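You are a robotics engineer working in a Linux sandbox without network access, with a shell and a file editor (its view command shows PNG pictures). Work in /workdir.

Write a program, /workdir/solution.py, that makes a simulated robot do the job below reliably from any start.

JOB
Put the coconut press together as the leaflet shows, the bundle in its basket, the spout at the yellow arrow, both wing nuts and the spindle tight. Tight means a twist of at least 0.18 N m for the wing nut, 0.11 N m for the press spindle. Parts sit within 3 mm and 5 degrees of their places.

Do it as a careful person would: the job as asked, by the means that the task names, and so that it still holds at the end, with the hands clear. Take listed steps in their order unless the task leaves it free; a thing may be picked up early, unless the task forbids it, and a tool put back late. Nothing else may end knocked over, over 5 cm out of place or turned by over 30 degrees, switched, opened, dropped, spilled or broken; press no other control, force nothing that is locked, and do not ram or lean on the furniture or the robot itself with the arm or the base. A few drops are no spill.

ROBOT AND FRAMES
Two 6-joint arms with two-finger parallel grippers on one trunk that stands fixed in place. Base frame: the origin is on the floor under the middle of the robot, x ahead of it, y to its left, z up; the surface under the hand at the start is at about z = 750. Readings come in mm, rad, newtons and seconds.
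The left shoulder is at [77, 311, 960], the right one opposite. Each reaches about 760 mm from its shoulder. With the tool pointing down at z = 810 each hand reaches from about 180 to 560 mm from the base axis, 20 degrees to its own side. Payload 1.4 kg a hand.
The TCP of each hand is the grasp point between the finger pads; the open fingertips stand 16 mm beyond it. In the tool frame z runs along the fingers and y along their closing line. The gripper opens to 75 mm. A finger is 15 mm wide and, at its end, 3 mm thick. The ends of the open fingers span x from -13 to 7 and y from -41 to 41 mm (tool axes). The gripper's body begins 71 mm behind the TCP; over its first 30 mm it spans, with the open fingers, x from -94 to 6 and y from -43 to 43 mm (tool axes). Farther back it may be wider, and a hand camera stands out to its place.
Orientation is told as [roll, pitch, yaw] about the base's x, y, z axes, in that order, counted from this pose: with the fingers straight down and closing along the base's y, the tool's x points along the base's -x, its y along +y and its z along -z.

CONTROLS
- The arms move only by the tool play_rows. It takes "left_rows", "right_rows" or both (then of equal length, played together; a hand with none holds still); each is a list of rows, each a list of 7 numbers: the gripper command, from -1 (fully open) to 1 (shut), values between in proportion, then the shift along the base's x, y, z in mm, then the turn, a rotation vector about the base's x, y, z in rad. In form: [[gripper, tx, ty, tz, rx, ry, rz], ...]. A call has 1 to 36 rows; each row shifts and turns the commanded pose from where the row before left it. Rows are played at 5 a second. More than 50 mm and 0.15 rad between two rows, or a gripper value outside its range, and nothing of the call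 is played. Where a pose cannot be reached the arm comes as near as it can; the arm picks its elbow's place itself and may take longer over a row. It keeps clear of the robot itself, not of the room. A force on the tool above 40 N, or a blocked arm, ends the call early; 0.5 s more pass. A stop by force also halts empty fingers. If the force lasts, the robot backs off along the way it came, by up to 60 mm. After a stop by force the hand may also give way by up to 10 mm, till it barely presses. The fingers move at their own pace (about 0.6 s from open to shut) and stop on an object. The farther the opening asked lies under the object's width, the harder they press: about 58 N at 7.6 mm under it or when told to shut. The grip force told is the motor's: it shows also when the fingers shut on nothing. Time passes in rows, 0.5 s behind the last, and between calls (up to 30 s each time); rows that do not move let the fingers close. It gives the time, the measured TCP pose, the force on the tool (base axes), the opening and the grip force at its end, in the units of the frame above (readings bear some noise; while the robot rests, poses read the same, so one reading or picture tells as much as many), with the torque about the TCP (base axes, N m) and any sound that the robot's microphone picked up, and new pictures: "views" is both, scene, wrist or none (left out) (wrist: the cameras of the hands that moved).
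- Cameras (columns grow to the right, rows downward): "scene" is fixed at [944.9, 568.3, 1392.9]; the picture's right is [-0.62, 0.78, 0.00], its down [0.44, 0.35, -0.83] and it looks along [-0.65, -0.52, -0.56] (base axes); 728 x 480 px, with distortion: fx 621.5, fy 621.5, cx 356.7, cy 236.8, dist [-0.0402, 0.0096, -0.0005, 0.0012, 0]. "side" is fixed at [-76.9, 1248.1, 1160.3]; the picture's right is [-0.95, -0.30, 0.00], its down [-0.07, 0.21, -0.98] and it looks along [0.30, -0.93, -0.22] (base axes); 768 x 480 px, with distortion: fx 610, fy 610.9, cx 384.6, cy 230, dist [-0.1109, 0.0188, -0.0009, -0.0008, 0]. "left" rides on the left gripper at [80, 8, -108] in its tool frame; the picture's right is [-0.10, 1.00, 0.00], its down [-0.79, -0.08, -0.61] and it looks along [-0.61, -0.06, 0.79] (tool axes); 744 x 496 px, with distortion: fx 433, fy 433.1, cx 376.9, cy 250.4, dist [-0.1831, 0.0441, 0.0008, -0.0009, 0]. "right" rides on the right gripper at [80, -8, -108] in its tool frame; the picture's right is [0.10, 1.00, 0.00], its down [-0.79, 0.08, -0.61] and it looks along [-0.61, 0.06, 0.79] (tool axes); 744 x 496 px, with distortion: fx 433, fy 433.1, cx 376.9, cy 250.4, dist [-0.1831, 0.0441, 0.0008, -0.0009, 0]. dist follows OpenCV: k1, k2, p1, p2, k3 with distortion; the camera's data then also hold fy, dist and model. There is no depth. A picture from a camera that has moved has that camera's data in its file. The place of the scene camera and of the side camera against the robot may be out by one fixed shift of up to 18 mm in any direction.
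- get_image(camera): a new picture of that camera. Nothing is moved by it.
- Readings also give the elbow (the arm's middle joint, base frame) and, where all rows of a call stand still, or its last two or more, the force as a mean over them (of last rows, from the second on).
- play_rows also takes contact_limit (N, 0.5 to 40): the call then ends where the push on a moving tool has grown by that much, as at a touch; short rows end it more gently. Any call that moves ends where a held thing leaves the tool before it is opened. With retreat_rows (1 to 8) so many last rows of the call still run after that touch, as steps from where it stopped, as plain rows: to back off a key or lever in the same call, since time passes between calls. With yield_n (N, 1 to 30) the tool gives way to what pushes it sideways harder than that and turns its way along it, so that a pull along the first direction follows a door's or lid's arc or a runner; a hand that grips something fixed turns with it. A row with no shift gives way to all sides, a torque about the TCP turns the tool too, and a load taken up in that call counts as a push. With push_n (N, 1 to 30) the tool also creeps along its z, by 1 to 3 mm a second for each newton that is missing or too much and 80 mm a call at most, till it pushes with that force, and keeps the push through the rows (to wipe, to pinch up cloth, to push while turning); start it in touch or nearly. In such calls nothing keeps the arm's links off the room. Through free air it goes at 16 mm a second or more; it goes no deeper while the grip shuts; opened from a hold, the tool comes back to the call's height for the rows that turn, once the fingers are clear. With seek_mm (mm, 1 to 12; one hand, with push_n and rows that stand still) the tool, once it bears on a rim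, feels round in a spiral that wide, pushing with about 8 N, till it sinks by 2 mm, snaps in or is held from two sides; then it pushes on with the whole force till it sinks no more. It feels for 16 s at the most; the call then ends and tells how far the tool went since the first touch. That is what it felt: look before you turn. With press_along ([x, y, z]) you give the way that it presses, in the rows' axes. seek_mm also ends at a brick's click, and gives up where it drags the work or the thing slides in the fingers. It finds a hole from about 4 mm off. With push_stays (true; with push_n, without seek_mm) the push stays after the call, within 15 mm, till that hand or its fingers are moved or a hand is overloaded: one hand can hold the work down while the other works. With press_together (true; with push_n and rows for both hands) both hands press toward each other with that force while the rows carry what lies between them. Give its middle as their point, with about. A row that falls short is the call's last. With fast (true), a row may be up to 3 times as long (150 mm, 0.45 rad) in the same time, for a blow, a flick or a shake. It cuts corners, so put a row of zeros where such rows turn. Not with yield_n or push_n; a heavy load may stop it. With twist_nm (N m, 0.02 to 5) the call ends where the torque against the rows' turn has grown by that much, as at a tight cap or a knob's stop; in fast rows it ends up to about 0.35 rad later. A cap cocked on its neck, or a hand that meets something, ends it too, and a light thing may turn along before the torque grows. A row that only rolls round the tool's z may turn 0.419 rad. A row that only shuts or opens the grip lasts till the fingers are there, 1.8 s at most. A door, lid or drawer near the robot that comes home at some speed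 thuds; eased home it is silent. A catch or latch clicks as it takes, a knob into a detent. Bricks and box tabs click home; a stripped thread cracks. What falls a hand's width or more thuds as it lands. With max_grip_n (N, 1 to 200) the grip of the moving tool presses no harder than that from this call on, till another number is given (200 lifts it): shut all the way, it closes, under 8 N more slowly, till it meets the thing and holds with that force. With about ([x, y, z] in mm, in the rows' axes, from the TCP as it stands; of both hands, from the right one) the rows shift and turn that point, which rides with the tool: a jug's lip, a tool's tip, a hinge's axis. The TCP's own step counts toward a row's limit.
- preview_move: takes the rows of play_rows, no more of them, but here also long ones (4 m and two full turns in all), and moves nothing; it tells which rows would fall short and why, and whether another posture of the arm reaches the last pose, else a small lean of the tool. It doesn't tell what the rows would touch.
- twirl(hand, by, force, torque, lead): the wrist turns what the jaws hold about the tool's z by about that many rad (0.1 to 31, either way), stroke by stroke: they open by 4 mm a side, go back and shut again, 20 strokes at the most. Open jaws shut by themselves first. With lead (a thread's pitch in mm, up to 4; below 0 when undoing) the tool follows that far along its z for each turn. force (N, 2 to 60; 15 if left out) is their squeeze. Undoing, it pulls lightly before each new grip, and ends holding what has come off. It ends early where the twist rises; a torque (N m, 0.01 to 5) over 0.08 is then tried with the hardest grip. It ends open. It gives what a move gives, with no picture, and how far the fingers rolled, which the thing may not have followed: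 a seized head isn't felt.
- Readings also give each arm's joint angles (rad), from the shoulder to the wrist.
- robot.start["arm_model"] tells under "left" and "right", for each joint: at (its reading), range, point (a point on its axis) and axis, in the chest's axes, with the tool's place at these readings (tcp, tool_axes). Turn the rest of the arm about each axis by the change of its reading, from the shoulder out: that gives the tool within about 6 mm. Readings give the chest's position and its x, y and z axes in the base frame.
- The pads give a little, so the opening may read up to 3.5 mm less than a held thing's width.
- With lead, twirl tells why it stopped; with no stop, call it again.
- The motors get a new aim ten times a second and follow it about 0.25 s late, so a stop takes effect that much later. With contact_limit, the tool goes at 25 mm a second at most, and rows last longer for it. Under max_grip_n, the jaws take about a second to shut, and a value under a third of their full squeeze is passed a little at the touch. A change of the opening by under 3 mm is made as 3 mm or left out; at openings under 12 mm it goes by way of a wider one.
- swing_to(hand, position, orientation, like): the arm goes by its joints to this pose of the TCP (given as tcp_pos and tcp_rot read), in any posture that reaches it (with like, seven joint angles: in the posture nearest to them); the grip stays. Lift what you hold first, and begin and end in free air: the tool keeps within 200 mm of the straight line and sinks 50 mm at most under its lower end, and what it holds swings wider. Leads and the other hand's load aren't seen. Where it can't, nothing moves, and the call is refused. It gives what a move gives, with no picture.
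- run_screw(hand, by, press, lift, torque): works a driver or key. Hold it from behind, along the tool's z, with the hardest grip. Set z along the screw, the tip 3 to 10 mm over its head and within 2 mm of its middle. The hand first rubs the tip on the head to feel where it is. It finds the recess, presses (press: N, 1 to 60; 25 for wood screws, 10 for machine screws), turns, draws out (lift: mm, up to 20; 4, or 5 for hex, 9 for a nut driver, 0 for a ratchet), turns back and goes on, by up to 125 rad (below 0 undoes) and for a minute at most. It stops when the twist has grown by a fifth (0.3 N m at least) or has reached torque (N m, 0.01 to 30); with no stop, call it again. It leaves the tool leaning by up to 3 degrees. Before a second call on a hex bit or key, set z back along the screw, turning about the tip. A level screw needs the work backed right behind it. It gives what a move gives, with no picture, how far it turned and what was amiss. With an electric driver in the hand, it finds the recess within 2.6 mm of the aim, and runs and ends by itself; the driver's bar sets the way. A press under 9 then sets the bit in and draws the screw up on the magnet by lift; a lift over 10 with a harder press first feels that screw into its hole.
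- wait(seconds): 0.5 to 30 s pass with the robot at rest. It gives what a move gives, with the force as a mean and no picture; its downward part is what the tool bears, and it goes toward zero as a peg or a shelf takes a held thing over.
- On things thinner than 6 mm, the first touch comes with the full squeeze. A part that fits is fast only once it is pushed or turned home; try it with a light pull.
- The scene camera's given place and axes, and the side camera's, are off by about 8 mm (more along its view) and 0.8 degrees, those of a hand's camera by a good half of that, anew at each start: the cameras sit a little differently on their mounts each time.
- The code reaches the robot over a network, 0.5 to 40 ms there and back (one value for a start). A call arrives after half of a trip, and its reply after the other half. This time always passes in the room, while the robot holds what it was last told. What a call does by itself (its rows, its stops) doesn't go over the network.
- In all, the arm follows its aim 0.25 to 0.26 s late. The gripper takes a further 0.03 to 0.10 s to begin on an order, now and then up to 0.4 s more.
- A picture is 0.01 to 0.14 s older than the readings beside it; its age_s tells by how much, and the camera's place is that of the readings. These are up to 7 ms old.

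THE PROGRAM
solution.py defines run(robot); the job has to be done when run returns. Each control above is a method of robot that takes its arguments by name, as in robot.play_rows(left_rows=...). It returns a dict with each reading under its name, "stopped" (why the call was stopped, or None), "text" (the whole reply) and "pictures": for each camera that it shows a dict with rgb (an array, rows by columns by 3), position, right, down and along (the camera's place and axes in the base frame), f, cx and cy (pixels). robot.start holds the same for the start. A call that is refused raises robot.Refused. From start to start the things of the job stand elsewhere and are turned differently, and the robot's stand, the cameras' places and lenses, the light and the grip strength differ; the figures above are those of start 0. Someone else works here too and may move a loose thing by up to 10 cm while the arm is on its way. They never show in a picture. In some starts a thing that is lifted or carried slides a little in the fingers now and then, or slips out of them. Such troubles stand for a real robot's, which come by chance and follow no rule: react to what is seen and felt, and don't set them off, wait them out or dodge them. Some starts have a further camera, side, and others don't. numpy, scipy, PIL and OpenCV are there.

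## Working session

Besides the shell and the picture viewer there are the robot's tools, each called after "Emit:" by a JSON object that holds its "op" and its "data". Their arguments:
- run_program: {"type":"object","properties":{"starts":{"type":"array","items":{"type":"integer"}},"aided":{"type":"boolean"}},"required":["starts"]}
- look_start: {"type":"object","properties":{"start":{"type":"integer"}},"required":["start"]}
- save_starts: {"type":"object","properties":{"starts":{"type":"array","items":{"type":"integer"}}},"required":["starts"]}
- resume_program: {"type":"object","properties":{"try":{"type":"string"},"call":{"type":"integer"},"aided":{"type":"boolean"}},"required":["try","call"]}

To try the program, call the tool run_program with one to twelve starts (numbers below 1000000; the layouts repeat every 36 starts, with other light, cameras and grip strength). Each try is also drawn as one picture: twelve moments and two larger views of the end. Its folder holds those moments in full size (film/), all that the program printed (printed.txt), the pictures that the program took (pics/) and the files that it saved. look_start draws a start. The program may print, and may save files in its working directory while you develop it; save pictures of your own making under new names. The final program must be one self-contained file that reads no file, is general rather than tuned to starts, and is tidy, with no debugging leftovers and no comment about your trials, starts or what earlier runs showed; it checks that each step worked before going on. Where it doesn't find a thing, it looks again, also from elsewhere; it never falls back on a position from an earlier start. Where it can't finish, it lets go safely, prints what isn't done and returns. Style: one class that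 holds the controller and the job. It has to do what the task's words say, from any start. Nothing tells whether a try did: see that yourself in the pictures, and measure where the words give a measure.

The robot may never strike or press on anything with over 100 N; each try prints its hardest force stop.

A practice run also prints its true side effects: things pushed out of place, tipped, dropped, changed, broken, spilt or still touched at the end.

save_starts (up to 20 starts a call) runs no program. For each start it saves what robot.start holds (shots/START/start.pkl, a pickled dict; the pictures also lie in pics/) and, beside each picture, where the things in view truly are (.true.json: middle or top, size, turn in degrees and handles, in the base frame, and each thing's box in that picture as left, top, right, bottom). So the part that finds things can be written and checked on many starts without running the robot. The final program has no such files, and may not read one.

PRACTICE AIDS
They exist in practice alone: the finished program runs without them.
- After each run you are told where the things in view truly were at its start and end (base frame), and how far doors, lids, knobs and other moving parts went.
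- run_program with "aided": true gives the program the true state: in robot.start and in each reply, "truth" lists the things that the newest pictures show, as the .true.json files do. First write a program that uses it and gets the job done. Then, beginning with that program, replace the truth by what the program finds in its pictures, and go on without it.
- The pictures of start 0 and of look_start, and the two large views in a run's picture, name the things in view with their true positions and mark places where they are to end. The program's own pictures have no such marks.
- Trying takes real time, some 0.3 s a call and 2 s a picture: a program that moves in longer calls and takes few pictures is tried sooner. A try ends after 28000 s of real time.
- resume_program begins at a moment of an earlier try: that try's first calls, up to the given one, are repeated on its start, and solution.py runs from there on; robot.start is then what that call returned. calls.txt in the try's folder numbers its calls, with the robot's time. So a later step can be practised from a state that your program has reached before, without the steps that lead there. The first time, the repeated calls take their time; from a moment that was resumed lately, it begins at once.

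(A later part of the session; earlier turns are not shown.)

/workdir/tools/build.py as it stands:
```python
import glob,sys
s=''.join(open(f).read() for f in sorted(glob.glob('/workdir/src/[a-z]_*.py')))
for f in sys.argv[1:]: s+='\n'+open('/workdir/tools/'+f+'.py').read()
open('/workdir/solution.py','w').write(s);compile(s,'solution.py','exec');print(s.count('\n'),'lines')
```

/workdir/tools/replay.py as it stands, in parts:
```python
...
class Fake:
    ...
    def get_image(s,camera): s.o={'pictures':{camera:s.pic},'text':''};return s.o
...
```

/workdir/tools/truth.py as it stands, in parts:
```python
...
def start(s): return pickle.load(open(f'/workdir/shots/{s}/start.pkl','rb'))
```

Emit:
{"op": "run_program", "data": {"starts": [189,180,143,111,118,114,179,188,175,108,109,117], "aided": true}}

```text
start 189: the program ran to its end; ended at 232 s after 139 calls; force stops 0; side effects: none; picture: runs/051_start189/film.png
truly, at the start (base frame, mm): press base middle [414.0, -5.0, 830.0], turned -175.0 degrees; spouted drip pan middle [519.0, 238.0, 770.0], turned -155.0 degrees; punched press basket middle [335.0, 163.0, 795.0], turned -122.0 degrees; grated coconut bundle middle [295.0, 406.0, 782.0], turned 146.0 degrees; pressing plate middle [459.0, 354.0, 783.0], turned -85.0 degrees; spacer tube middle [520.0, -266.0, 815.0], turned -98.0 degrees; spacer tube middle [511.0, -325.0, 815.0], turned -98.0 degrees; cross beam middle [267.0, -225.0, 768.0], turned -107.0 degrees; wing nut middle [455.0, -340.0, 770.0], turned 87.0 degrees; wing nut middle [302.0, -388.0, 770.0], turned -15.0 degrees; press spindle middle [552.0, -437.0, 767.0], turned 63.0 degrees; coconut press parts board middle [450.0, 271.0, 754.0], turned -85.0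 degrees; coconut press parts board middle [418.0, -337.0, 769.0], turned -98.0 degrees
truly, at the end (base frame, mm): press base middle [414.0, -5.0, 830.0], turned -175.0 degrees; spouted drip pan middle [413.0, 7.0, 777.0], turned -175.0 degrees; punched press basket middle [414.0, -5.0, 806.0], turned -119.0 degrees; grated coconut bundle middle [413.0, -5.0, 800.0], turned -19.0 degrees; pressing plate middle [459.0, 354.0, 783.0], turned -85.0 degrees; spacer tube middle [520.0, -266.0, 815.0], turned -98.0 degrees; spacer tube middle [511.0, -325.0, 815.0], turned -98.0 degrees; cross beam middle [267.0, -225.0, 768.0], turned -107.0 degrees; wing nut middle [455.0, -340.0, 770.0], turned 87.0 degrees; wing nut middle [302.0, -388.0, 770.0], turned -15.0 degrees; press spindle middle [552.0, -437.0, 767.0], turned 63.0 degrees; coconut press parts board middle [418.0, -337.0, 769.0], turned -98.0 degrees; coconut press parts board middle [450.0, 271.0, 754.0], turned -85.0 degrees; coconut press leaflet middle [752.0, 16.0, 883.0], turned -96.0 degrees

start 180: the program ran to its end; ended at 342 s after 229 calls; force stops 0; side effects: none; picture: runs/051_start180/film.png
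truly, at the start (base frame, mm): press base middle [390.0, 26.0, 830.0], turned 18.0 degrees; spouted drip pan middle [469.0, 241.0, 770.0], turned -70.0 degrees; punched press basket middle [294.0, 282.0, 795.0], turned 101.0 degrees; grated coconut bundle middle [225.0, 395.0, 784.0], turned -132.0 degrees; pressing plate middle [405.0, 471.0, 783.0], turned 98.0 degrees; spacer tube middle [461.0, -179.0, 815.0], turned -83.0 degrees; spacer tube middle [469.0, -239.0, 815.0], turned -83.0 degrees; cross beam middle [527.0, -202.0, 770.0], turned -79.0 degrees; wing nut middle [269.0, -248.0, 770.0], turned -149.0 degrees; wing nut middle [280.0, -373.0, 770.0], turned 165.0 degrees; press spindle middle [454.0, -357.0, 769.0], turned 51.0 degrees; coconut press parts board middle [384.0, 326.0, 754.0], turned -86.0 degrees; coconut press parts board middle [383.0, -275.0, 769.0], turned -83.0 degrees; coconut press leaflet middle [700.0, 16.0, 883.0], turned -90.0 degrees
truly, at the end (base frame, mm): press base middle [390.0, 26.0, 830.0], turned 18.0 degrees; spouted drip pan middle [394.0, 14.0, 777.0], turned 18.0 degrees; punched press basket middle [390.0, 26.0, 806.0], turned 94.0 degrees; grated coconut bundle middle [390.0, 27.0, 800.0], turned 151.0 degrees; pressing plate middle [405.0, 471.0, 783.0], turned 98.0 degrees; spacer tube middle [461.0, -179.0, 815.0], turned -83.0 degrees; spacer tube middle [469.0, -239.0, 815.0], turned -83.0 degrees; cross beam middle [527.0, -202.0, 770.0], turned -79.0 degrees; wing nut middle [269.0, -248.0, 770.0], turned -149.0 degrees; wing nut middle [280.0, -373.0, 770.0], turned 165.0 degrees; press spindle middle [454.0, -357.0, 769.0], turned 51.0 degrees; coconut press parts board middle [383.0, -275.0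, 769.0], turned -83.0 degrees; coconut press parts board middle [384.0, 326.0, 754.0], turned -86.0 degrees; coconut press leaflet middle [700.0, 16.0, 883.0], turned -90.0 degrees

start 143: the program ran to its end; ended at 273 s after 155 calls; force stops 0; side effects: none; picture: runs/051_start143/film.png
truly, at the start (base frame, mm): press base middle [400.0, -37.0, 830.0], turned 165.0 degrees; spouted drip pan middle [506.0, 196.0, 770.0], turned -165.0 degrees; punched press basket middle [316.0, 186.0, 795.0], turned 157.0 degrees; grated coconut bundle middle [361.0, 352.0, 784.0], turned 55.0 degrees; pressing plate middle [467.0, 321.0, 783.0], turned -95.0 degrees; spacer tube middle [502.0, -235.0, 815.0], turned -94.0 degrees; spacer tube middle [498.0, -295.0, 815.0], turned -94.0 degrees; cross beam middle [391.0, -312.0, 770.0], turned -94.0 degrees; wing nut middle [298.0, -304.0, 770.0], turned 50.0 degrees; wing nut middle [295.0, -449.0, 766.0], turned -66.0 degrees; press spindle middle [559.0, -330.0, 767.0], turned -30.0 degrees; coconut press parts board middle [444.0, 241.0, 754.0], turned -95.0 degrees; coconut press parts board middle [406.0, -313.0, 769.0], turned -94.0 degrees
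truly, at the end (base frame, mm): press base middle [400.0, -37.0, 830.0], turned 165.0 degrees; spouted drip pan middle [404.0, -25.0, 777.0], turned 166.0 degrees; punched press basket middle [402.0, -36.0, 806.0], turned -85.0 degrees; grated coconut bundle middle [400.0, -38.0, 800.0], turned -33.0 degrees; pressing plate middle [467.0, 321.0, 783.0], turned -95.0 degrees; spacer tube middle [502.0, -235.0, 815.0], turned -94.0 degrees; spacer tube middle [498.0, -295.0, 815.0], turned -94.0 degrees; cross beam middle [391.0, -312.0, 770.0], turned -94.0 degrees; wing nut middle [298.0, -304.0, 770.0], turned 50.0 degrees; wing nut middle [295.0, -449.0, 766.0], turned -66.0 degrees; press spindle middle [559.0, -330.0, 767.0], turned -30.0 degrees; coconut press parts board middle [444.0, 241.0, 754.0], turned -95.0 degrees; coconut press parts board middle [406.0, -313.0, 769.0], turned -94.0 degrees; coconut press leaflet middle [734.0, 78.0, 883.0], turned -90.0 degrees

start 111: the program ran to its end; ended at 360 s after 195 calls; force stops 0; side effects: none; picture: runs/051_start111/film.png
truly, at the start (base frame, mm): press base middle [468.0, -100.0, 830.0], turned -36.0 degrees; spouted drip pan middle [497.0, 121.0, 770.0], turned 84.0 degrees; punched press basket middle [331.0, 163.0, 795.0], turned 96.0 degrees; grated coconut bundle middle [320.0, 303.0, 784.0], turned 12.0 degrees; pressing plate middle [466.0, 317.0, 783.0], turned 85.0 degrees; spacer tube middle [506.0, -302.0, 815.0], turned -93.0 degrees; spacer tube middle [504.0, -362.0, 815.0], turned -93.0 degrees; cross beam middle [397.0, -382.0, 770.0], turned -93.0 degrees; wing nut middle [283.0, -274.0, 770.0], turned 71.0 degrees; wing nut middle [328.0, -476.0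, 770.0], turned 71.0 degrees; press spindle middle [432.0, -524.0, 766.0], turned 119.0 degrees; coconut press parts board middle [412.0, -383.0, 769.0], turned -93.0 degrees; coconut press parts board middle [427.0, 192.0, 754.0], turned -92.0 degrees; narrow steel tray middle [460.0, 733.0, 761.0], turned -90.0 degrees
truly, at the end (base frame, mm): press base middle [468.0, -100.0, 830.0], turned -36.0 degrees; spouted drip pan middle [461.0, -111.0, 777.0], turned -36.0 degrees; punched press basket middle [468.0, -102.0, 806.0], turned 99.0 degrees; grated coconut bundle middle [467.0, -102.0, 800.0], turned 126.0 degrees; pressing plate middle [466.0, 317.0, 783.0], turned 85.0 degrees; spacer tube middle [506.0, -302.0, 815.0], turned -93.0 degrees; spacer tube middle [504.0, -362.0, 815.0], turned -93.0 degrees; cross beam middle [397.0, -382.0, 770.0], turned -93.0 degrees; wing nut middle [283.0, -274.0, 770.0], turned 71.0 degrees; wing nut middle [328.0, -476.0, 770.0], turned 71.0 degrees; press spindle middle [432.0, -524.0, 766.0], turned 119.0 degrees; coconut press parts board middle [427.0, 192.0, 754.0], turned -92.0 degrees; coconut press leaflet middle [736.0, -109.0, 883.0], turned -88.0 degrees; coconut press parts board middle [412.0, -383.0, 769.0], turned -93.0 degrees

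start 118: the program ran to its end; ended at 441 s after 240 calls; force stops 0; side effects: none; picture: runs/051_start118/film.png
truly, at the start (base frame, mm): press base middle [482.0, -29.0, 830.0], turned -15.0 degrees; spouted drip pan middle [579.0, 242.0, 770.0], turned 62.0 degrees; punched press basket middle [397.0, 217.0, 795.0], turned -60.0 degrees; grated coconut bundle middle [408.0, 368.0, 784.0], turned 113.0 degrees; pressing plate middle [531.0, 397.0, 783.0], turned -83.0 degrees; spacer tube middle [615.0, -227.0, 815.0], turned -90.0 degrees; spacer tube middle [615.0, -287.0, 815.0], turned -90.0 degrees; cross beam middle [436.0, -342.0, 770.0], turned -94.0 degrees; wing nut middle [342.0, -280.0, 760.0], turned 85.0 degrees; wing nut middle [378.0, -366.0, 770.0], turned -106.0 degrees; press spindle middle [590.0, -427.0, 769.0], turned 71.0 degrees; coconut press parts board middle [525.0, -311.0, 769.0], turned -90.0 degrees; coconut press parts board middle [526.0, 314.0, 754.0], turned -83.0 degrees
truly, at the end (base frame, mm): press base middle [482.0, -29.0, 830.0], turned -15.0 degrees; spouted drip pan middle [478.0, -41.0, 777.0], turned -16.0 degrees; punched press basket middle [481.0, -29.0, 806.0], turned -60.0 degrees; grated coconut bundle middle [478.0, -28.0, 800.0], turned 154.0 degrees; pressing plate middle [531.0, 397.0, 783.0], turned -83.0 degrees; spacer tube middle [615.0, -227.0, 815.0], turned -90.0 degrees; spacer tube middle [615.0, -287.0, 815.0], turned -90.0 degrees; cross beam middle [436.0, -342.0, 770.0], turned -94.0 degrees; wing nut middle [342.0, -280.0, 760.0], turned 85.0 degrees; press spindle middle [590.0, -427.0, 769.0], turned 71.0 degrees; coconut press parts board middle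 [525.0, -311.0, 769.0], turned -90.0 degrees; coconut press parts board middle [526.0, 314.0, 754.0], turned -83.0 degrees; coconut press leaflet middle [852.0, 39.0, 883.0], turned -100.0 degrees

start 114: the program ran to its end; ended at 489 s after 255 calls; force stops 0; side effects: none; picture: runs/051_start114/film.png
truly, at the start (base frame, mm): press base middle [437.0, -115.0, 830.0], turned -57.0 degrees; spouted drip pan middle [519.0, 136.0, 770.0], turned -160.0 degrees; punched press basket middle [318.0, 114.0, 795.0], turned 10.0 degrees; grated coconut bundle middle [307.0, 282.0, 784.0], turned 174.0 degrees; pressing plate middle [529.0, 294.0, 783.0], turned 83.0 degrees; spacer tube middle [518.0, -338.0, 815.0], turned -90.0 degrees; spacer tube middle [519.0, -398.0, 815.0], turned -90.0 degrees; cross beam middle [448.0, -436.0, 770.0], turned 109.0 degrees; wing nut middle [263.0, -370.0, 762.0], turned -97.0 degrees; wing nut middle [354.0, -462.0, 770.0], turned 7.0 degrees; press spindle middle [578.0, -531.0, 767.0], turned 126.0 degrees; coconut press parts board middle [453.0, 174.0, 754.0], turned -90.0 degrees; coconut press parts board middle [429.0, -423.0, 769.0], turned -90.0 degrees
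truly, at the end (base frame, mm): press base middle [437.0, -115.0, 830.0], turned -57.0 degrees; spouted drip pan middle [426.0, -121.0, 777.0], turned -57.0 degrees; punched press basket middle [436.0, -115.0, 806.0], turned -69.0 degrees; grated coconut bundle middle [437.0, -116.0, 800.0], turned 100.0 degrees; pressing plate middle [529.0, 294.0, 783.0], turned 83.0 degrees; spacer tube middle [518.0, -338.0, 815.0], turned -90.0 degrees; spacer tube middle [519.0, -398.0, 815.0], turned -90.0 degrees; cross beam middle [448.0, -436.0, 770.0], turned 109.0 degrees; wing nut middle [263.0, -370.0, 762.0], turned -97.0 degrees; wing nut middle [354.0, -462.0, 770.0], turned 7.0 degrees; press spindle middle [578.0, -531.0, 767.0], turned 126.0 degrees; coconut press parts board middle [454.0, 174.0, 754.0], turned -90.0 degrees; coconut press leaflet middle [731.0, -79.0, 883.0], turned -89.0 degrees; coconut press parts board middle [429.0, -423.0, 769.0], turned -90.0 degrees

start 179: the program ran to its end; ended at 267 s after 156 calls; force stops 0; side effects: none; picture: runs/051_start179/film.png
truly, at the start (base frame, mm): press base middle [400.0, -38.0, 830.0], turned 165.0 degrees; spouted drip pan middle [506.0, 196.0, 770.0], turned -165.0 degrees; punched press basket middle [316.0, 185.0, 795.0], turned 157.0 degrees; grated coconut bundle middle [362.0, 352.0, 784.0], turned 55.0 degrees; pressing plate middle [467.0, 321.0, 783.0], turned -95.0 degrees; spacer tube middle [502.0, -235.0, 815.0], turned -94.0 degrees; spacer tube middle [497.0, -295.0, 815.0], turned -94.0 degrees; cross beam middle [391.0, -312.0, 770.0], turned -94.0 degrees; wing nut middle [298.0, -304.0, 770.0], turned 50.0 degrees; wing nut middle [295.0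, -449.0, 766.0], turned -66.0 degrees; press spindle middle [559.0, -330.0, 767.0], turned -30.0 degrees; coconut press parts board middle [444.0, 241.0, 754.0], turned -95.0 degrees; coconut press parts board middle [406.0, -313.0, 769.0], turned -94.0 degrees
truly, at the end (base frame, mm): press base middle [400.0, -38.0, 830.0], turned 165.0 degrees; spouted drip pan middle [404.0, -26.0, 777.0], turned 166.0 degrees; punched press basket middle [401.0, -37.0, 806.0], turned 159.0 degrees; grated coconut bundle middle [399.0, -36.0, 800.0], turned 58.0 degrees; pressing plate middle [467.0, 321.0, 783.0], turned -95.0 degrees; spacer tube middle [502.0, -235.0, 815.0], turned -94.0 degrees; spacer tube middle [497.0, -295.0, 815.0], turned -94.0 degrees; cross beam middle [391.0, -312.0, 770.0], turned -94.0 degrees; wing nut middle [298.0, -304.0, 770.0], turned 50.0 degrees; wing nut middle [295.0, -449.0, 766.0], turned -66.0 degrees; press spindle middle [559.0, -330.0, 767.0], turned -30.0 degrees; coconut press parts board middle [406.0, -313.0, 769.0], turned -94.0 degrees; coconut press parts board middle [444.0, 241.0, 754.0], turned -95.0 degrees; coconut press leaflet middle [734.0, 77.0, 883.0], turned -90.0 degrees

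start 188: the program ran to its end; ended at 254 s after 149 calls; force stops 0; side effects: none; picture: runs/051_start188/film.png
truly, at the start (base frame, mm): press base middle [513.0, 92.0, 830.0], turned 40.0 degrees; spouted drip pan middle [621.0, 351.0, 770.0], turned 116.0 degrees; punched press basket middle [385.0, 314.0, 795.0], turned -78.0 degrees; grated coconut bundle middle [395.0, 478.0, 784.0], turned -51.0 degrees; pressing plate middle [509.0, 516.0, 783.0], turned -165.0 degrees; spacer tube middle [631.0, -125.0, 815.0], turned -86.0 degrees; spacer tube middle [635.0, -185.0, 815.0], turned -86.0 degrees; cross beam middle [513.0, -317.0, 770.0], turned -94.0 degrees; wing nut middle [478.0, -163.0, 770.0], turned 61.0 degrees; wing nut middle [364.0, -210.0, 762.0], turned 117.0 degrees; press spindle middle [596.0, -355.0, 765.0], turned -92.0 degrees; coconut press parts board middle [521.0, 410.0, 754.0], turned -86.0 degrees; coconut press parts board middle [547.0, -216.0, 769.0], turned -86.0 degrees
truly, at the end (base frame, mm): press base middle [513.0, 92.0, 830.0], turned 40.0 degrees; spouted drip pan middle [522.0, 83.0, 777.0], turned 40.0 degrees; punched press basket middle [513.0, 94.0, 806.0], turned -153.0 degrees; grated coconut bundle middle [513.0, 92.0, 800.0], turned -64.0 degrees; pressing plate middle [509.0, 516.0, 783.0], turned -165.0 degrees; spacer tube middle [631.0, -125.0, 815.0], turned -86.0 degrees; spacer tube middle [635.0, -185.0, 815.0], turned -86.0 degrees; cross beam middle [513.0, -317.0, 770.0], turned -94.0 degrees; wing nut middle [478.0, -163.0, 770.0], turned 61.0 degrees; wing nut middle [364.0, -210.0, 762.0], turned 117.0 degrees; press spindle middle [596.0, -355.0, 765.0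], turned -92.0 degrees; coconut press parts board middle [547.0, -216.0, 769.0], turned -86.0 degrees; coconut press parts board middle [521.0, 410.0, 754.0], turned -86.0 degrees; coconut press leaflet middle [836.0, -28.0, 883.0], turned -92.0 degrees

start 175: the program ran to its end; ended at 516 s after 278 calls; force stops 0; side effects: none; picture: runs/051_start175/film.png
truly, at the start (base frame, mm): press base middle [561.0, -71.0, 830.0], turned 9.0 degrees; spouted drip pan middle [540.0, 180.0, 770.0], turned 111.0 degrees; punched press basket middle [377.0, 87.0, 794.0], turned 4.0 degrees; grated coconut bundle middle [361.0, 287.0, 784.0], turned 119.0 degrees; pressing plate middle [537.0, 387.0, 782.0], turned -143.0 degrees; spacer tube middle [549.0, -306.0, 815.0], turned -77.0 degrees; spacer tube middle [563.0, -365.0, 815.0], turned -77.0 degrees; cross beam middle [452.0, -351.0, 770.0], turned -101.0 degrees; wing nut middle [358.0, -428.0, 770.0], turned -75.0 degrees; wing nut middle [428.0, -504.0, 770.0], turned -8.0 degrees; press spindle middle [615.0, -477.0, 769.0], turned 8.0 degrees; coconut press parts board middle [475.0, 237.0, 754.0], turned -90.0 degrees; coconut press parts board middle [481.0, -409.0, 769.0], turned -77.0 degrees
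truly, at the end (base frame, mm): press base middle [490.0, -79.0, 830.0], turned 12.0 degrees; spouted drip pan middle [491.0, -91.0, 777.0], turned 10.0 degrees; punched press basket middle [551.0, 288.0, 795.0], turned 90.0 degrees; grated coconut bundle middle [537.0, 291.0, 784.0], turned 9.0 degrees; pressing plate middle [578.0, 433.0, 775.0], turned -158.0 degrees; spacer tube middle [549.0, -306.0, 815.0], turned -77.0 degrees; spacer tube middle [563.0, -365.0, 815.0], turned -77.0 degrees; cross beam middle [452.0, -351.0, 770.0], turned -101.0 degrees; wing nut middle [358.0, -428.0, 770.0], turned -75.0 degrees; wing nut middle [427.0, -504.0, 770.0], turned -8.0 degrees; press spindle middle [617.0, -476.0, 769.0], turned 9.0 degrees; coconut press parts board middle [475.0, 237.0, 754.0], turned -90.0 degrees; coconut press parts board middle [481.0, -409.0, 769.0], turned -77.0 degrees; coconut press leaflet middle [797.0, -67.0, 883.0], turned -91.0 degrees
 File "solution.py", line 2060, in main
    j.do_step(st);tb(j,'after '+st.name)
    ~~~~~~~~~^^^^
  File "solution.py", line 2027, in do_step
    try: _do(s,st)
         ~~~^^^^^^
  File "solution.py", line 1921, in do_step
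    self.fit(step)
    ~~~~~~~~^^^^^^
  File "solution.py", line 1759, in fit
    arm, seat = self.fetch(thing, raised(step.seats, step.gap), rise)
                ~~~~~~~~~~^^^^^^^^^^^^^^^^^^^^^^^^^^^^^^^^^^^^^^^^^^^
  File "solution.py", line 1660, in fetch
    raise RuntimeError(f'the {thing.name} could not be picked up')
RuntimeError: the bundle could not be picked up

start 108: the program ran to its end; ended at 243 s after 151 calls; force stops 0; side effects: none; picture: runs/051_start108/film.png
truly, at the start (base frame, mm): press base middle [390.0, 26.0, 830.0], turned 18.0 degrees; spouted drip pan middle [469.0, 241.0, 770.0], turned -70.0 degrees; punched press basket middle [294.0, 282.0, 795.0], turned 101.0 degrees; grated coconut bundle middle [225.0, 395.0, 784.0], turned -132.0 degrees; pressing plate middle [405.0, 471.0, 783.0], turned 98.0 degrees; spacer tube middle [461.0, -179.0, 815.0], turned -83.0 degrees; spacer tube middle [469.0, -239.0, 815.0], turned -83.0 degrees; cross beam middle [527.0, -202.0, 770.0], turned -79.0 degrees; wing nut middle [269.0, -248.0, 770.0], turned -149.0 degrees; wing nut middle [280.0, -373.0, 770.0], turned 165.0 degrees; press spindle middle [454.0, -357.0, 769.0], turned 51.0 degrees; coconut press parts board middle [384.0, 326.0, 754.0], turned -86.0 degrees; coconut press parts board middle [383.0, -275.0, 769.0], turned -83.0 degrees; coconut press leaflet middle [700.0, 16.0, 883.0], turned -90.0 degrees
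truly, at the end (base frame, mm): press base middle [390.0, 26.0, 830.0], turned 18.0 degrees; spouted drip pan middle [394.0, 14.0, 777.0], turned 18.0 degrees; punched press basket middle [390.0, 25.0, 806.0], turned 144.0 degrees; grated coconut bundle middle [393.0, 26.0, 800.0], turned 117.0 degrees; pressing plate middle [405.0, 471.0, 783.0], turned 98.0 degrees; spacer tube middle [461.0, -179.0, 815.0], turned -83.0 degrees; spacer tube middle [469.0, -239.0, 815.0], turned -83.0 degrees; cross beam middle [527.0, -202.0, 770.0], turned -79.0 degrees; wing nut middle [269.0, -248.0, 770.0], turned -149.0 degrees; wing nut middle [280.0, -373.0, 770.0], turned 165.0 degrees; press spindle middle [454.0, -357.0, 769.0], turned 51.0 degrees; coconut press parts board middle [383.0, -275.0, 769.0], turned -83.0 degrees; coconut press leaflet middle [700.0, 16.0, 883.0], turned -90.0 degrees; coconut press parts board middle [384.0, 326.0, 754.0], turned -86.0 degrees

start 109: the program ran to its end; ended at 310 s after 176 calls; force stops 0; side effects: none; picture: runs/051_start109/film.png
truly, at the start (base frame, mm): press base middle [356.0, -33.0, 830.0], turned -84.0 degrees; spouted drip pan middle [407.0, 287.0, 770.0], turned -151.0 degrees; punched press basket middle [273.0, 178.0, 795.0], turned -81.0 degrees; grated coconut bundle middle [243.0, 351.0, 784.0], turned -161.0 degrees; pressing plate middle [339.0, 399.0, 783.0], turned -81.0 degrees; spacer tube middle [417.0, -246.0, 815.0], turned -92.0 degrees; spacer tube middle [415.0, -306.0, 815.0], turned -92.0 degrees; cross beam middle [230.0, -457.0, 770.0], turned -172.0 degrees; wing nut middle [293.0, -266.0, 770.0], turned 88.0 degrees; wing nut middle [183.0, -366.0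, 770.0], turned 52.0 degrees; press spindle middle [484.0, -303.0, 766.0], turned -68.0 degrees; coconut press parts board middle [324.0, -328.0, 769.0], turned -92.0 degrees; coconut press parts board middle [336.0, 315.0, 754.0], turned -81.0 degrees; coconut press leaflet middle [650.0, 17.0, 883.0], turned -92.0 degrees
truly, at the end (base frame, mm): press base middle [356.0, -33.0, 830.0], turned -84.0 degrees; spouted drip pan middle [343.0, -34.0, 777.0], turned -84.0 degrees; punched press basket middle [356.0, -32.0, 806.0], turned -162.0 degrees; grated coconut bundle middle [356.0, -33.0, 800.0], turned 27.0 degrees; pressing plate middle [339.0, 399.0, 783.0], turned -81.0 degrees; spacer tube middle [417.0, -246.0, 815.0], turned -92.0 degrees; spacer tube middle [415.0, -306.0, 815.0], turned -92.0 degrees; cross beam middle [230.0, -457.0, 770.0], turned -172.0 degrees; wing nut middle [293.0, -266.0, 770.0], turned 88.0 degrees; wing nut middle [183.0, -366.0, 770.0], turned 52.0 degrees; press spindle middle [484.0, -303.0, 766.0], turned -68.0 degrees; coconut press parts board middle [324.0, -328.0, 769.0], turned -92.0 degrees; coconut press leaflet middle [650.0, 17.0, 883.0], turned -92.0 degrees; coconut press parts board middle [336.0, 315.0, 754.0], turned -81.0 degrees

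start 117: the program ran to its end; ended at 220 s after 129 calls; force stops 0; side effects: none; picture: runs/051_start117/film.png
truly, at the start (base frame, mm): press base middle [414.0, -5.0, 830.0], turned -175.0 degrees; spouted drip pan middle [519.0, 238.0, 770.0], turned -155.0 degrees; punched press basket middle [335.0, 163.0, 795.0], turned -122.0 degrees; grated coconut bundle middle [295.0, 406.0, 782.0], turned 146.0 degrees; pressing plate middle [459.0, 354.0, 783.0], turned -85.0 degrees; spacer tube middle [520.0, -266.0, 815.0], turned -98.0 degrees; spacer tube middle [511.0, -325.0, 815.0], turned -98.0 degrees; cross beam middle [267.0, -225.0, 768.0], turned -107.0 degrees; wing nut middle [455.0, -340.0, 770.0], turned 87.0 degrees; wing nut middle [302.0, -388.0, 770.0], turned -15.0 degrees; press spindle middle [552.0, -437.0, 767.0], turned 63.0 degrees; coconut press parts board middle [450.0, 271.0, 754.0], turned -85.0 degrees; coconut press parts board middle [418.0, -337.0, 769.0], turned -98.0 degrees
truly, at the end (base frame, mm): press base middle [414.0, -5.0, 830.0], turned -175.0 degrees; spouted drip pan middle [411.0, 7.0, 777.0], turned -171.0 degrees; punched press basket middle [413.0, -5.0, 806.0], turned -93.0 degrees; grated coconut bundle middle [414.0, -6.0, 800.0], turned 15.0 degrees; pressing plate middle [459.0, 354.0, 783.0], turned -85.0 degrees; spacer tube middle [520.0, -266.0, 815.0], turned -98.0 degrees; spacer tube middle [511.0, -325.0, 815.0], turned -98.0 degrees; cross beam middle [267.0, -225.0, 768.0], turned -107.0 degrees; wing nut middle [455.0, -340.0, 770.0], turned 87.0 degrees; wing nut middle [302.0, -388.0, 770.0], turned -15.0 degrees; press spindle middle [552.0, -437.0,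 767.0], turned 63.0 degrees; coconut press parts board middle [418.0, -337.0, 769.0], turned -98.0 degrees; coconut press parts board middle [450.0, 271.0, 754.0], turned -85.0 degrees; coconut press leaflet middle [752.0, 16.0, 883.0], turned -96.0 degrees
```

```bash
cd /workdir; cp tmp/solution_049.py solution.py; for s in 108 118 111 179 143; do f=runs/051_start$s/log.txt; echo $f; awk '/===== bundle/,0' $f | grep "plan_grip" | tail -1 | cut -c13-150; grep BUN $f | tail -7 | head -6 | cut -c17-120; done; echo; awk '/===== bundle/,0' runs/051_start175/log.txt | grep -v " see \|  miss\|travel" | cut -c1-170 | head -70
```

```text
runs/051_start108/log.txt
plan_grip bundle => left m0.29 tcp[-2.  0. 46.] z[ 0.19  0.03 -0.98] x[-0.98 -0.07 -0.19] stopNone cpu2.2
hover o55.2 true [  0.   1. -23.] t 1 basket [  0.   0. -24.] 0 belief [  0.3   0.4 -22.2] l0.3
lower o55.2 true [  3.   1. -26.] t 1 basket [  0.   0. -23.] 0 belief [  2.9  -0.3 -24.8] l0.6
set_grip o59.1 true [  3.   0. -30.] t 0 basket [ -1.  -1. -24.] 0 belief [  4.1   1.3 -24.5] l0.7
set_grip o66.4 true [  3.   0. -30.] t 0 basket [  0.  -1. -24.] 0 belief [  4.1   1.3 -24.5] l0.7
draw_back o66.4 true [  3.   0. -30.] t 0 basket [  0.  -1. -24.] 0 belief [  4.1   1.3 -24.5] l0.7
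set_in o66.4 true [  3.   0. -30.] t 0 basket [  0.  -1. -24.] 0 belief [  4.    0.3 -26.9] l1.6
runs/051_start118/log.txt
plan_grip bundle => left m0.57 tcp[-1.  3. 50.] z[ 0.13 -0.37 -0.92] x[-0.29  0.88 -0.39] stopNone cpu1.6
hover o55.1 true [ -1.  -1. -24.] t 1 basket [  0.   1. -24.] 0 belief [  0.3  -0.8 -24.6] l0.6
lower o55.1 true [ -2.   0. -27.] t 1 basket [  0.   1. -24.] 0 belief [ -0.4  -0.8 -27.4] l0.6
set_grip o60.0 true [ -4.   1. -30.] t 0 basket [ -1.   0. -24.] 0 belief [ -1.7   1.  -30.2] l0.9
set_grip o66.1 true [ -4.   1. -30.] t 0 basket [ -1.   0. -24.] 0 belief [ -1.7   1.  -30.2] l0.9
draw_back o66.1 true [ -4.   1. -30.] t 0 basket [ -1.   0. -24.] 0 belief [ -1.7   1.  -30.2] l0.9
set_in o66.1 true [ -4.   1. -30.] t 0 basket [ -1.   0. -24.] 0 belief [ -1.7   0.6 -30.3] l0.2
runs/051_start111/log.txt
plan_grip bundle => right m0.61 tcp[-3.  1. 50.] z[ 0.11 -0.39 -0.91] x[-0.25  0.88 -0.41] stopNone cpu3.0
hover o55.1 true [  0.  -1. -27.] t 1 basket [  0.  -2. -24.] 0 belief [ -0.5  -0.5 -25. ] l0.6
lower o55.1 true [ -1.  -1. -29.] t 2 basket [  0.  -2. -24.] 0 belief [ -1.1  -0.6 -27.8] l0.6
set_grip o60.0 true [ -1.  -2. -30.] t 0 basket [  0.  -2. -24.] 0 belief [ -1.7  -0.1 -27.7] l0.6
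set_grip o66.1 true [ -1.  -2. -30.] t 0 basket [  0.  -2. -24.] 0 belief [ -1.7  -0.1 -27.7] l0.6
draw_back o66.1 true [ -1.  -2. -30.] t 0 basket [  0.  -2. -24.] 0 belief [ -1.7  -0.1 -27.7] l0.6
set_in o66.1 true [ -1.  -2. -30.] t 0 basket [  0.  -2. -24.] 0 belief [ -2.   -1.3 -27.1] l2.4
runs/051_start179/log.txt
plan_grip bundle => left m0.58 tcp[ 1.  3. 50.] z[ 0.24 -0.29 -0.93] x[-0.58  0.72 -0.37] stopNone cpu2.8
hover o54.9 true [  0.   1. -26.] t 0 basket [  1.   0. -24.] 0 belief [ -0.3   0.8 -25. ] l0.3
lower o54.9 true [ -1.   2. -30.] t 1 basket [  1.   0. -24.] 0 belief [ -0.9   1.2 -29.3] l0.5
set_grip o58.4 true [ -1.   2. -30.] t 0 basket [  1.   1. -24.] 0 belief [ -0.    1.7 -29. ] l0.4
set_grip o65.9 true [ -1.   2. -30.] t 0 basket [  1.   1. -24.] 0 belief [ -0.    1.7 -29. ] l0.4
draw_back o65.9 true [ -1.   2. -30.] t 0 basket [  1.   1. -24.] 0 belief [ -0.    1.7 -29. ] l0.4
set_in o65.9 true [ -1.   2. -30.] t 0 basket [  1.   1. -24.] 0 belief [ -1.2   1.3 -27.7] l1.6
runs/051_start143/log.txt
plan_grip bundle => left m0.57 tcp[ 1.  3. 50.] z[ 0.4   0.02 -0.92] x[-0.92 -0.05 -0.4 ] stopNone cpu2.7
hover o54.7 true [  0.  -1. -25.] t 1 basket [  1.   1. -24.] 0 belief [ -0.    0.3 -23.8] l0.6
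lower o54.7 true [  1.  -1. -29.] t 1 basket [  1.   1. -24.] 0 belief [  0.3  -0.1 -29.1] l0.5
set_grip o59.6 true [  0.  -1. -30.] t 0 basket [  2.   1. -24.] 0 belief [  0.5  -0.1 -29. ] l0.5
set_grip o65.8 true [  0.  -1. -30.] t 0 basket [  2.   1. -24.] 0 belief [  0.5  -0.1 -29. ] l0.5
draw_back o65.8 true [  0.  -1. -30.] t 0 basket [  2.   1. -24.] 0 belief [  0.5  -0.1 -29. ] l0.5
set_in o65.8 true [  0.  -1. -30.] t 0 basket [  2.   1. -24.] 0 belief [ -0.   -0.5 -27.9] l0.3

 128  251.1 ===== bundle
 131  258.4 plan_grip bundle => left m0.12 tcp[ 4. -2. 52.] z[ 0.26  0.55 -0.8 ] x[-0.33 -0.72 -0.6 ] stopNone cpu1.6
 136  268.9 take left bundle => (True, 'F[-1.4 -0.2  0.3] M[ 0.01 -0.07  0.04] o54.6', '[-0.7 -1.0 -2.1 -0.1 1.5 -0.2]') cpu0.3
 138  270.6 check_load left => lean 2.6 o54.6 cpu2.3
 140  278.9 check_load left => lean 2.3 o54.6 cpu2.2
 153  294.0 hover left => [-0.6 0.1 96.2 -] y150.6 l0.4 cpu1.0
 154  294.0 BUN hover o54.6 true [-1.  0. 42.] t 1 basket [  0.   0. -24.] 0 belief [-0.5 -0.1 42.2] l0.4
 171  315.5 hover left => [-0.3 -0.4 31.2 -] y149.8 l0.1 cpu0.8
 172  315.5 BUN hover o54.5 true [  0.  -2. -23.] t 2 basket [  0.   2. -23.] 0 belief [ -0.1  -0.4 -22.8] l0.1
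 178  322.1 hover left => [-0.3 -0.2 32.6] y150.2 l0.2 cpu0.5
 179  322.1 BUN hover o54.6 true [  0.  -1. -22.] t 3 basket [  0.   2. -23.] 1 belief [ -0.2  -0.2 -21.4] l0.2
 180  323.6 lower left => 8.6 F[-1.1 -0.6  2.7] M[ 0.07 -0.04  0.06] o54.6 rel[4.4 -1.8 31.2 ] y150.5 l1.1 cpu0.0
 181  323.6 BUN lower o54.6 true [  5.  -2. -23.] t 3 basket [  1.   4. -22.] 2 belief [  4.2  -0.7 -22.8] l1.1
 184  330.1 BUN set_grip o59.4 true [  5.  -3. -30.] t 0 basket [  1.   4. -22.] 2 belief [  3.5  -2.2 -22. ] l1.3
 187  333.1 BUN set_grip o65.7 true [  5.  -3. -30.] t 0 basket [  1.   3. -22.] 2 belief [  3.5  -2.2 -22. ] l1.3
 189  335.0 BUN draw_back o65.7 true [  5.  -3. -30.] t 0 basket [  0.   2. -24.] 0 belief [  3.5  -2.2 -22. ] l1.3
 191  335.0 set_in left bundle => ('released', '[5.1 -2.9 28.5 ] y153.0 l3.1') cpu2.9
 192  335.0 BUN set_in o65.7 true [  5.  -3. -30.] t 0 basket [  0.   2. -24.] 0 belief [  4.2  -1.6 -25.6] l3.1
 197  345.9 plan_grip bundle => left m0.04 tcp[ 2. -4. 49.] z[ 0.15 -0.58 -0.8 ] x[-0.24  0.77 -0.6 ] stop[532. 290. 758.] cpu15.0
 205  378.4 BUN set_grip o58.5 true [ 15.   0. -30.] t 0 basket [ -3.  -1. -23.] 1 belief [  5.7  -5.4 -27.7] l3.4
 205  378.4 take left bundle => (True, 'F[2.3 0.3 1.1] M[-0.04  0.03 -0.04] o58.5', '[-0.6 -12.8 -0.2 2.1 0.4 -0.4]') cpu0.6
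 207  381.1 check_load left => lean 2.8 o58.4 cpu3.0
 209  388.4 check_load left => lean 1.8 o58.4 cpu2.6
 214  396.6 put_down left => None cpu2.9
 216  399.2 plan_grip bundle => left m0.13 tcp[ 1.  5. 52.] z[ 0.32  0.48 -0.82] x[-0.44 -0.69 -0.58] stopNone cpu1.0
 222  410.6 take left bundle => (False, 'F[ 1.4  0.  -1. ] M[-0.03  0.    0.  ] o74.6', False) cpu0.3
 224  413.7 plan_grip bundle => left m0.12 tcp[ 2. -4. 52.] z[ 0.15 -0.52 -0.84] x[-0.14  0.83 -0.54] stopNone cpu1.0
 226  420.3 lose bundle => [([537.0, 292.0, 784.0], 0)] cpu0.0
 226  420.3 take left bundle => (False, 'F[-4.5  0.8  2.1] M[-0.04  0.15 -0.02] o74.8', False) cpu0.3
 228  423.4 scan left => 4 cpu0.9
 228  423.4   NEW l bundle True m0.68 w176 t0.90 [-1.4 -4.8 -8.5 -2.9 1.8 -0.0] -> [539.6 289.2 755. ] y-136.4 l3.7
 230  426.2 plan_grip bundle => left m0.15 tcp[ 5. -1. 52.] z[ 0.48  0.27 -0.84] x[-0.73 -0.4  -0.55] stopNone cpu1.0
 236  437.5 take left bundle => (False, 'F[ 2.9 -0.2 -1.9] M[ 0.01 -0.03 -0.05] o74.6', False) cpu0.3
 238  441.6 plan_grip bundle => left m0.12 tcp[-0. -5. 52.] z[ 0.34 -0.39 -0.86] x[-0.62  0.59 -0.52] stopNone cpu1.2
 240  448.3 lose bundle => [([537.0, 291.0, 784.0], 0)] cpu0.0
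 240  448.3 take left bundle => (False, 'F[-0.9 -0.5  1. ] M[0.01 0.02 0.03] o74.6', False) cpu0.3
 242  451.2 scan left => 1 cpu1.0
 244  453.8 scan left => 1 cpu1.2
 244  453.8   NEW l bundle True m0.69 w126 t0.84 [9.9 -0.5 -13.7 -0.5 -3.0 -0.0] -> [548.8 291.8 754.3] y120.6 l3.5
 246  457.1 plan_grip bundle => left m0.13 tcp[-4.  4. 52.] z[ 0.17  0.57 -0.8 ] x[-0.18 -0.78 -0.6 ] stopNone cpu0.9
 252  468.4 take left bundle => (False, 'F[-1.5  1.8 -1.3] M[-0.04 -0.01 -0.01] o74.6', False) cpu0.4
 254  471.4 plan_grip bundle => left m0.06 tcp[ 5. -0. 52.] z[ 0.25 -0.47 -0.84] x[-0.43  0.73 -0.53] stopNone cpu1.0
 256  477.7 lose bundle => [([537.0, 291.0, 784.0], 0)] cpu0.0
 256  477.7 take left bundle => (False, 'F[-4.8 -1.   0.1] M[0.08 0.03 0.01] o74.6', False) cpu0.3
 258  480.1 scan left => 4 cpu1.0
 260  483.2 scan left => 2 cpu0.8
 260  483.2   NEW l bundle True m0.56 w197 t0.88 [-0.0 -5.8 -11.1 -4.2 1.4 -0.0] -> [540.8 287.9 754.8] y-74.2 l4.4
 262  485.9 plan_grip bundle => left m0.14 tcp[-5. -1. 52.] z[ 0.32 -0.48 -0.82] x[-0.4   0.71 -0.58] stopNone cpu1.0
 264  490.2 lose bundle => [([537.0, 291.0, 784.0], 0)] cpu0.0
 264  490.2 take left bundle => (False, 'F[1.8 2.7 6.4] M[-0.07  0.28 -0.1 ] o74.6', False) cpu0.3
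 266  493.7 scan left => 2 cpu0.8
 266  493.7   NEW l bundle True m0.60 w181 t0.91 [-0.9 -3.3 -7.1 -2.6 1.6 0.0] -> [540.2 289.3 755.1] y-101.8 l2.9
 268  496.4 plan_grip bundle => left m0.15 tcp[ 1. -5. 52.] z[ 0.55 -0.   -0.83] x[-0.83 -0.07 -0.55] stopNone cpu1.0
 270  502.1 lose bundle => [([537.0, 291.0, 784.0], 0)] cpu0.0
 270  502.1 take left bundle => (False, 'F[-3.1 -2.2  5.7] M[0.26 0.04 0.1 ] o74.5', False) cpu0.2
 272  505.8 scan left => 3 cpu1.0
 272  505.8   NEW l plate True m0.65 w204 t0.00 [1.5 2.1 -4.0 -0.8 -0.5 0.0] -> [580.4 436.5 752.8] y69.3 l0.9
 274  508.7 scan left => 1 cpu0.5
 274  508.7   NEW l bundle True m0.66 w146 t0.85 [5.0 -3.6 -14.3 -3.2 -0.4 0.0] -> [542.9 291.5 754.2] y93.5 l3.2
 276  511.5 plan_grip bundle => left m0.08 tcp[-4.  2. 52.] z[ 0.26  0.49 -0.83] x[-0.4  -0.73 -0.56] stopNone cpu0.9
 278  516.2 lose bundle => [([537.0, 291.0, 784.0], 0)] cpu0.0
 278  516.2 take left bundle => (False, 'F[ 1.8 -0.4 -0.3] M[-0.07  0.05 -0.01] o74.6', False) cpu0.3
 278  516.2 TRUTH [490.0, -79.0, 830.0] 12.0 pan[ -2 -12 27] y-2 t0
 278  516.2 Traceback (most recent call last):
  File "solution.py", line 2002, in run
    try: main(j)
         ~~~~^^^
  File "solution.py", line 2060, in main
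    j.do_step(st);tb(j,'after '+st.name)
    ~~~~~~~~~^^^^
```

View /workdir/runs/051_start175/film.png

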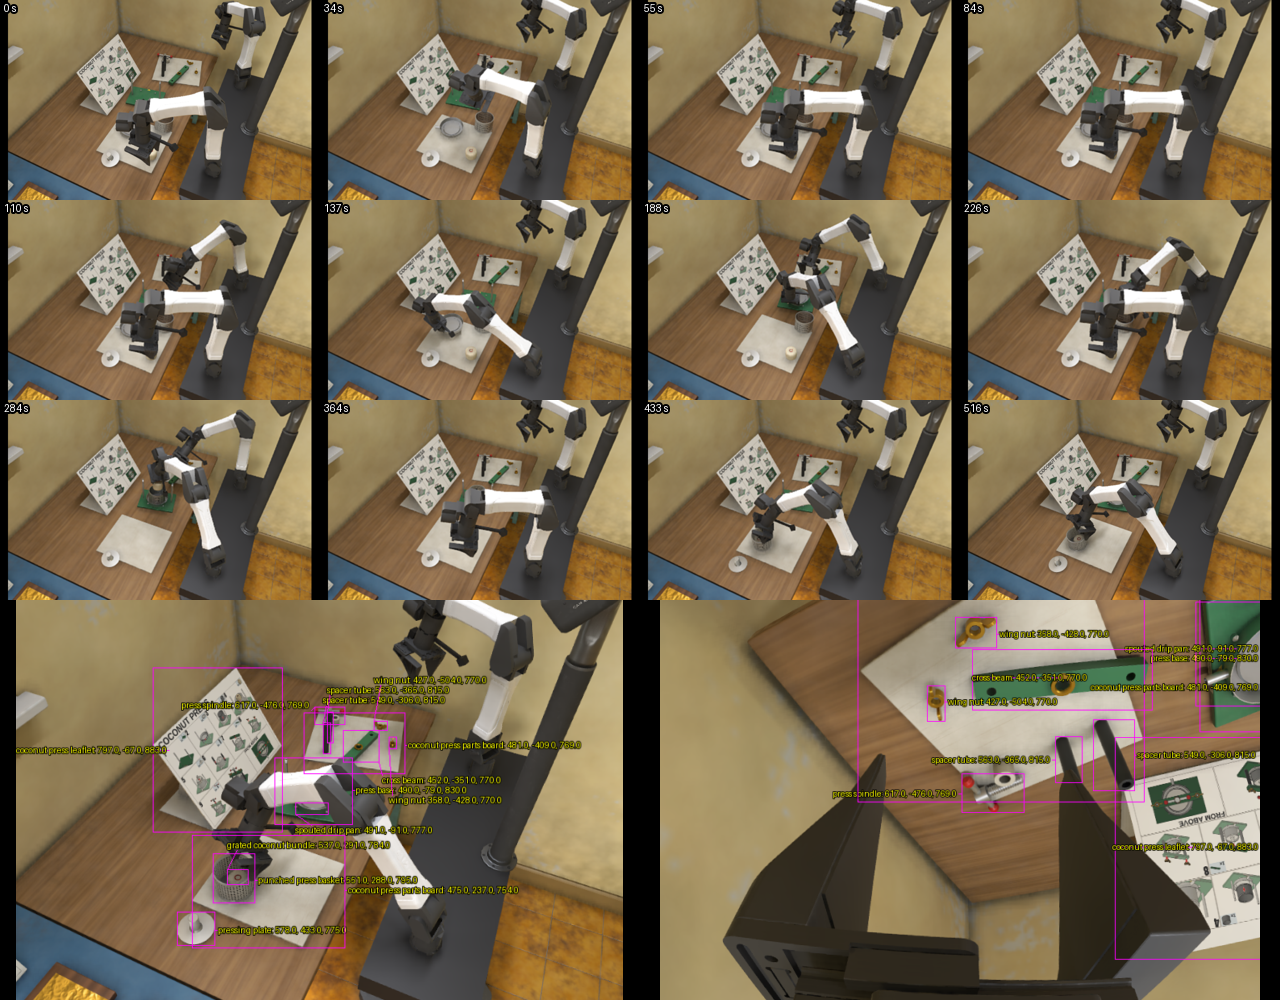

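```bash
cd /workdir; rm -rf tmp/src_051; cp -r src tmp/src_051; cp tmp/src_049/*.py src/; (cd tools; python3 build.py); cmp solution.py tmp/solution_049.py && echo restored; head -5 runs/049_start189/calls.txt | cut -c1-200; awk '$0~/ 2[0-7][0-9]\.[0-9]/' runs/049_start189/calls.txt | cut -c1-110 | head -70
```

```text
1945 lines
restored
1 2.1 s play_rows
2 4.2 s play_rows
3 5.7 s play_rows
4 5.7 s get_image
5 20.3 s play_rows
115 202.3 s play_rows
116 205.9 s play_rows
117 205.9 s get_image
118 211.8 s play_rows
119 211.8 s get_image
120 213.9 s play_rows
121 213.9 s get_image
122 216.7 s play_rows
123 218.4 s play_rows
124 218.5 s get_image
125 229.2 s play_rows
126 231.4 s play_rows
127 231.4 s get_image
128 237.6 s play_rows
129 237.6 s get_image
130 237.8 s get_image
131 239.6 s play_rows
132 240.9 s play_rows
133 242.5 s play_rows
134 242.5 s get_image
135 242.8 s get_image
136 244.5 s play_rows
137 246.0 s play_rows
138 247.6 s play_rows
139 247.6 s get_image
140 247.8 s get_image
141 248.0 s get_image
142 248.2 s get_image
143 250.8 s play_rows
144 252.3 s play_rows
145 252.3 s get_image
146 252.6 s get_image
147 254.3 s play_rows
148 255.9 s play_rows
149 257.4 s play_rows
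150 258.9 s play_rows
151 260.5 s play_rows
152 262.0 s play_rows
153 263.0 s play_rows
154 264.9 s play_rows
155 264.9 s get_image
156 265.2 s get_image
157 268.4 s play_rows
158 271.6 s play_rows
159 271.6 s get_image
```

```bash
cd /workdir; cat > solution.py <<'EOF'
def run(robot):
    seen = {}
    for camera in ('left', 'right'):
        for thing in robot.get_image(camera=camera).get('truth', []):
            seen[thing['name']] = thing
    for name in ('press base', 'punched press basket', 'grated coconut bundle'):
        if name in seen:
            print(name, seen[name]['centre'], seen[name]['tilt'])
    print(robot.start['left_grip_width'], robot.start['left_tcp_pos'])
EOF
awk '$1>=120 && $1<=175' runs/049_start180/calls.txt | awk '{printf "%s:%s%s ",$1,$2,substr($4,1,1)}'
```

```text
120:224.9g 121:225.2g 122:229.7p 123:231.6p 124:231.6g 125:232.0g 126:236.1p 127:240.2p 128:240.2g 129:247.2p 130:247.2g 131:249.0p 132:249.1g 133:250.4p 134:252.0p 135:253.7p 136:253.7g 137:261.9p 138:261.9g 139:267.1p 140:267.1g 141:267.4g 142:269.2p 143:270.5p 144:272.1p 145:273.6p 146:275.1p 147:276.6p 148:278.2p 149:279.7p 150:279.7g 151:280.0g 152:281.8p 153:283.3p 154:284.8p 155:286.3p 156:288.4p 157:289.7p 158:289.7g 159:290.0g 160:291.1p 161:292.0p 162:294.0p 163:294.0g 164:294.3g 165:298.0p 166:301.4p 167:301.4g 168:308.9p 169:308.9g 170:311.1p 171:311.1g 172:312.4p 173:314.0p 174:315.7p 175:315.7g 
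```

Emit:
{"op": "resume_program", "data": {"try": "049_start189", "call": 152, "aided": true}}

```text
start 189: the program ran to its end; ended at 262 s after 2 calls; force stops 0; side effects: press pulp is still touched; press basket is still touched; picture: runs/052_start189/film.png
truly, at the start (base frame, mm): press base middle [414.0, -5.0, 830.0], turned -175.0 degrees; spouted drip pan middle [519.0, 238.0, 770.0], turned -155.0 degrees; punched press basket middle [335.0, 163.0, 795.0], turned -122.0 degrees; grated coconut bundle middle [295.0, 406.0, 782.0], turned 146.0 degrees; pressing plate middle [459.0, 354.0, 783.0], turned -85.0 degrees; spacer tube middle [520.0, -266.0, 815.0], turned -98.0 degrees; spacer tube middle [511.0, -325.0, 815.0], turned -98.0 degrees; cross beam middle [267.0, -225.0, 768.0], turned -107.0 degrees; wing nut middle [455.0, -340.0, 770.0], turned 87.0 degrees; wing nut middle [302.0, -388.0, 770.0], turned -15.0 degrees; press spindle middle [552.0, -437.0, 767.0], turned 63.0 degrees; coconut press parts board middle [450.0, 271.0, 754.0], turned -85.0 degrees; coconut press parts board middle [418.0, -337.0, 769.0], turned -98.0 degrees
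truly, at the end (base frame, mm): press base middle [414.0, -5.0, 830.0], turned -175.0 degrees; spouted drip pan middle [414.0, 7.0, 777.0], turned -175.0 degrees; punched press basket middle [415.0, -4.0, 806.0], turned -123.0 degrees; grated coconut bundle middle [412.0, -3.0, 803.0], turned -60.0 degrees; pressing plate middle [459.0, 354.0, 783.0], turned -85.0 degrees; spacer tube middle [520.0, -266.0, 815.0], turned -98.0 degrees; spacer tube middle [511.0, -325.0, 815.0], turned -98.0 degrees; cross beam middle [267.0, -225.0, 768.0], turned -107.0 degrees; wing nut middle [455.0, -340.0, 770.0], turned 87.0 degrees; wing nut middle [302.0, -388.0, 770.0], turned -15.0 degrees; press spindle middle [552.0, -437.0, 767.0], turned 63.0 degrees; coconut press parts board middle [418.0, -337.0, 769.0], turned -98.0 degrees; coconut press parts board middle [450.0, 271.0, 754.0], turned -85.0 degrees; coconut press leaflet middle [752.0, 16.0, 883.0], turned -96.0 degrees
press base [414.0, -5.0, 830.0] 0
punched press basket [415.0, -4.0, 806.0] 0
grated coconut bundle [412.0, -3.0, 803.0] 1
54.7 [414.9, -6.5, 828.3]
```

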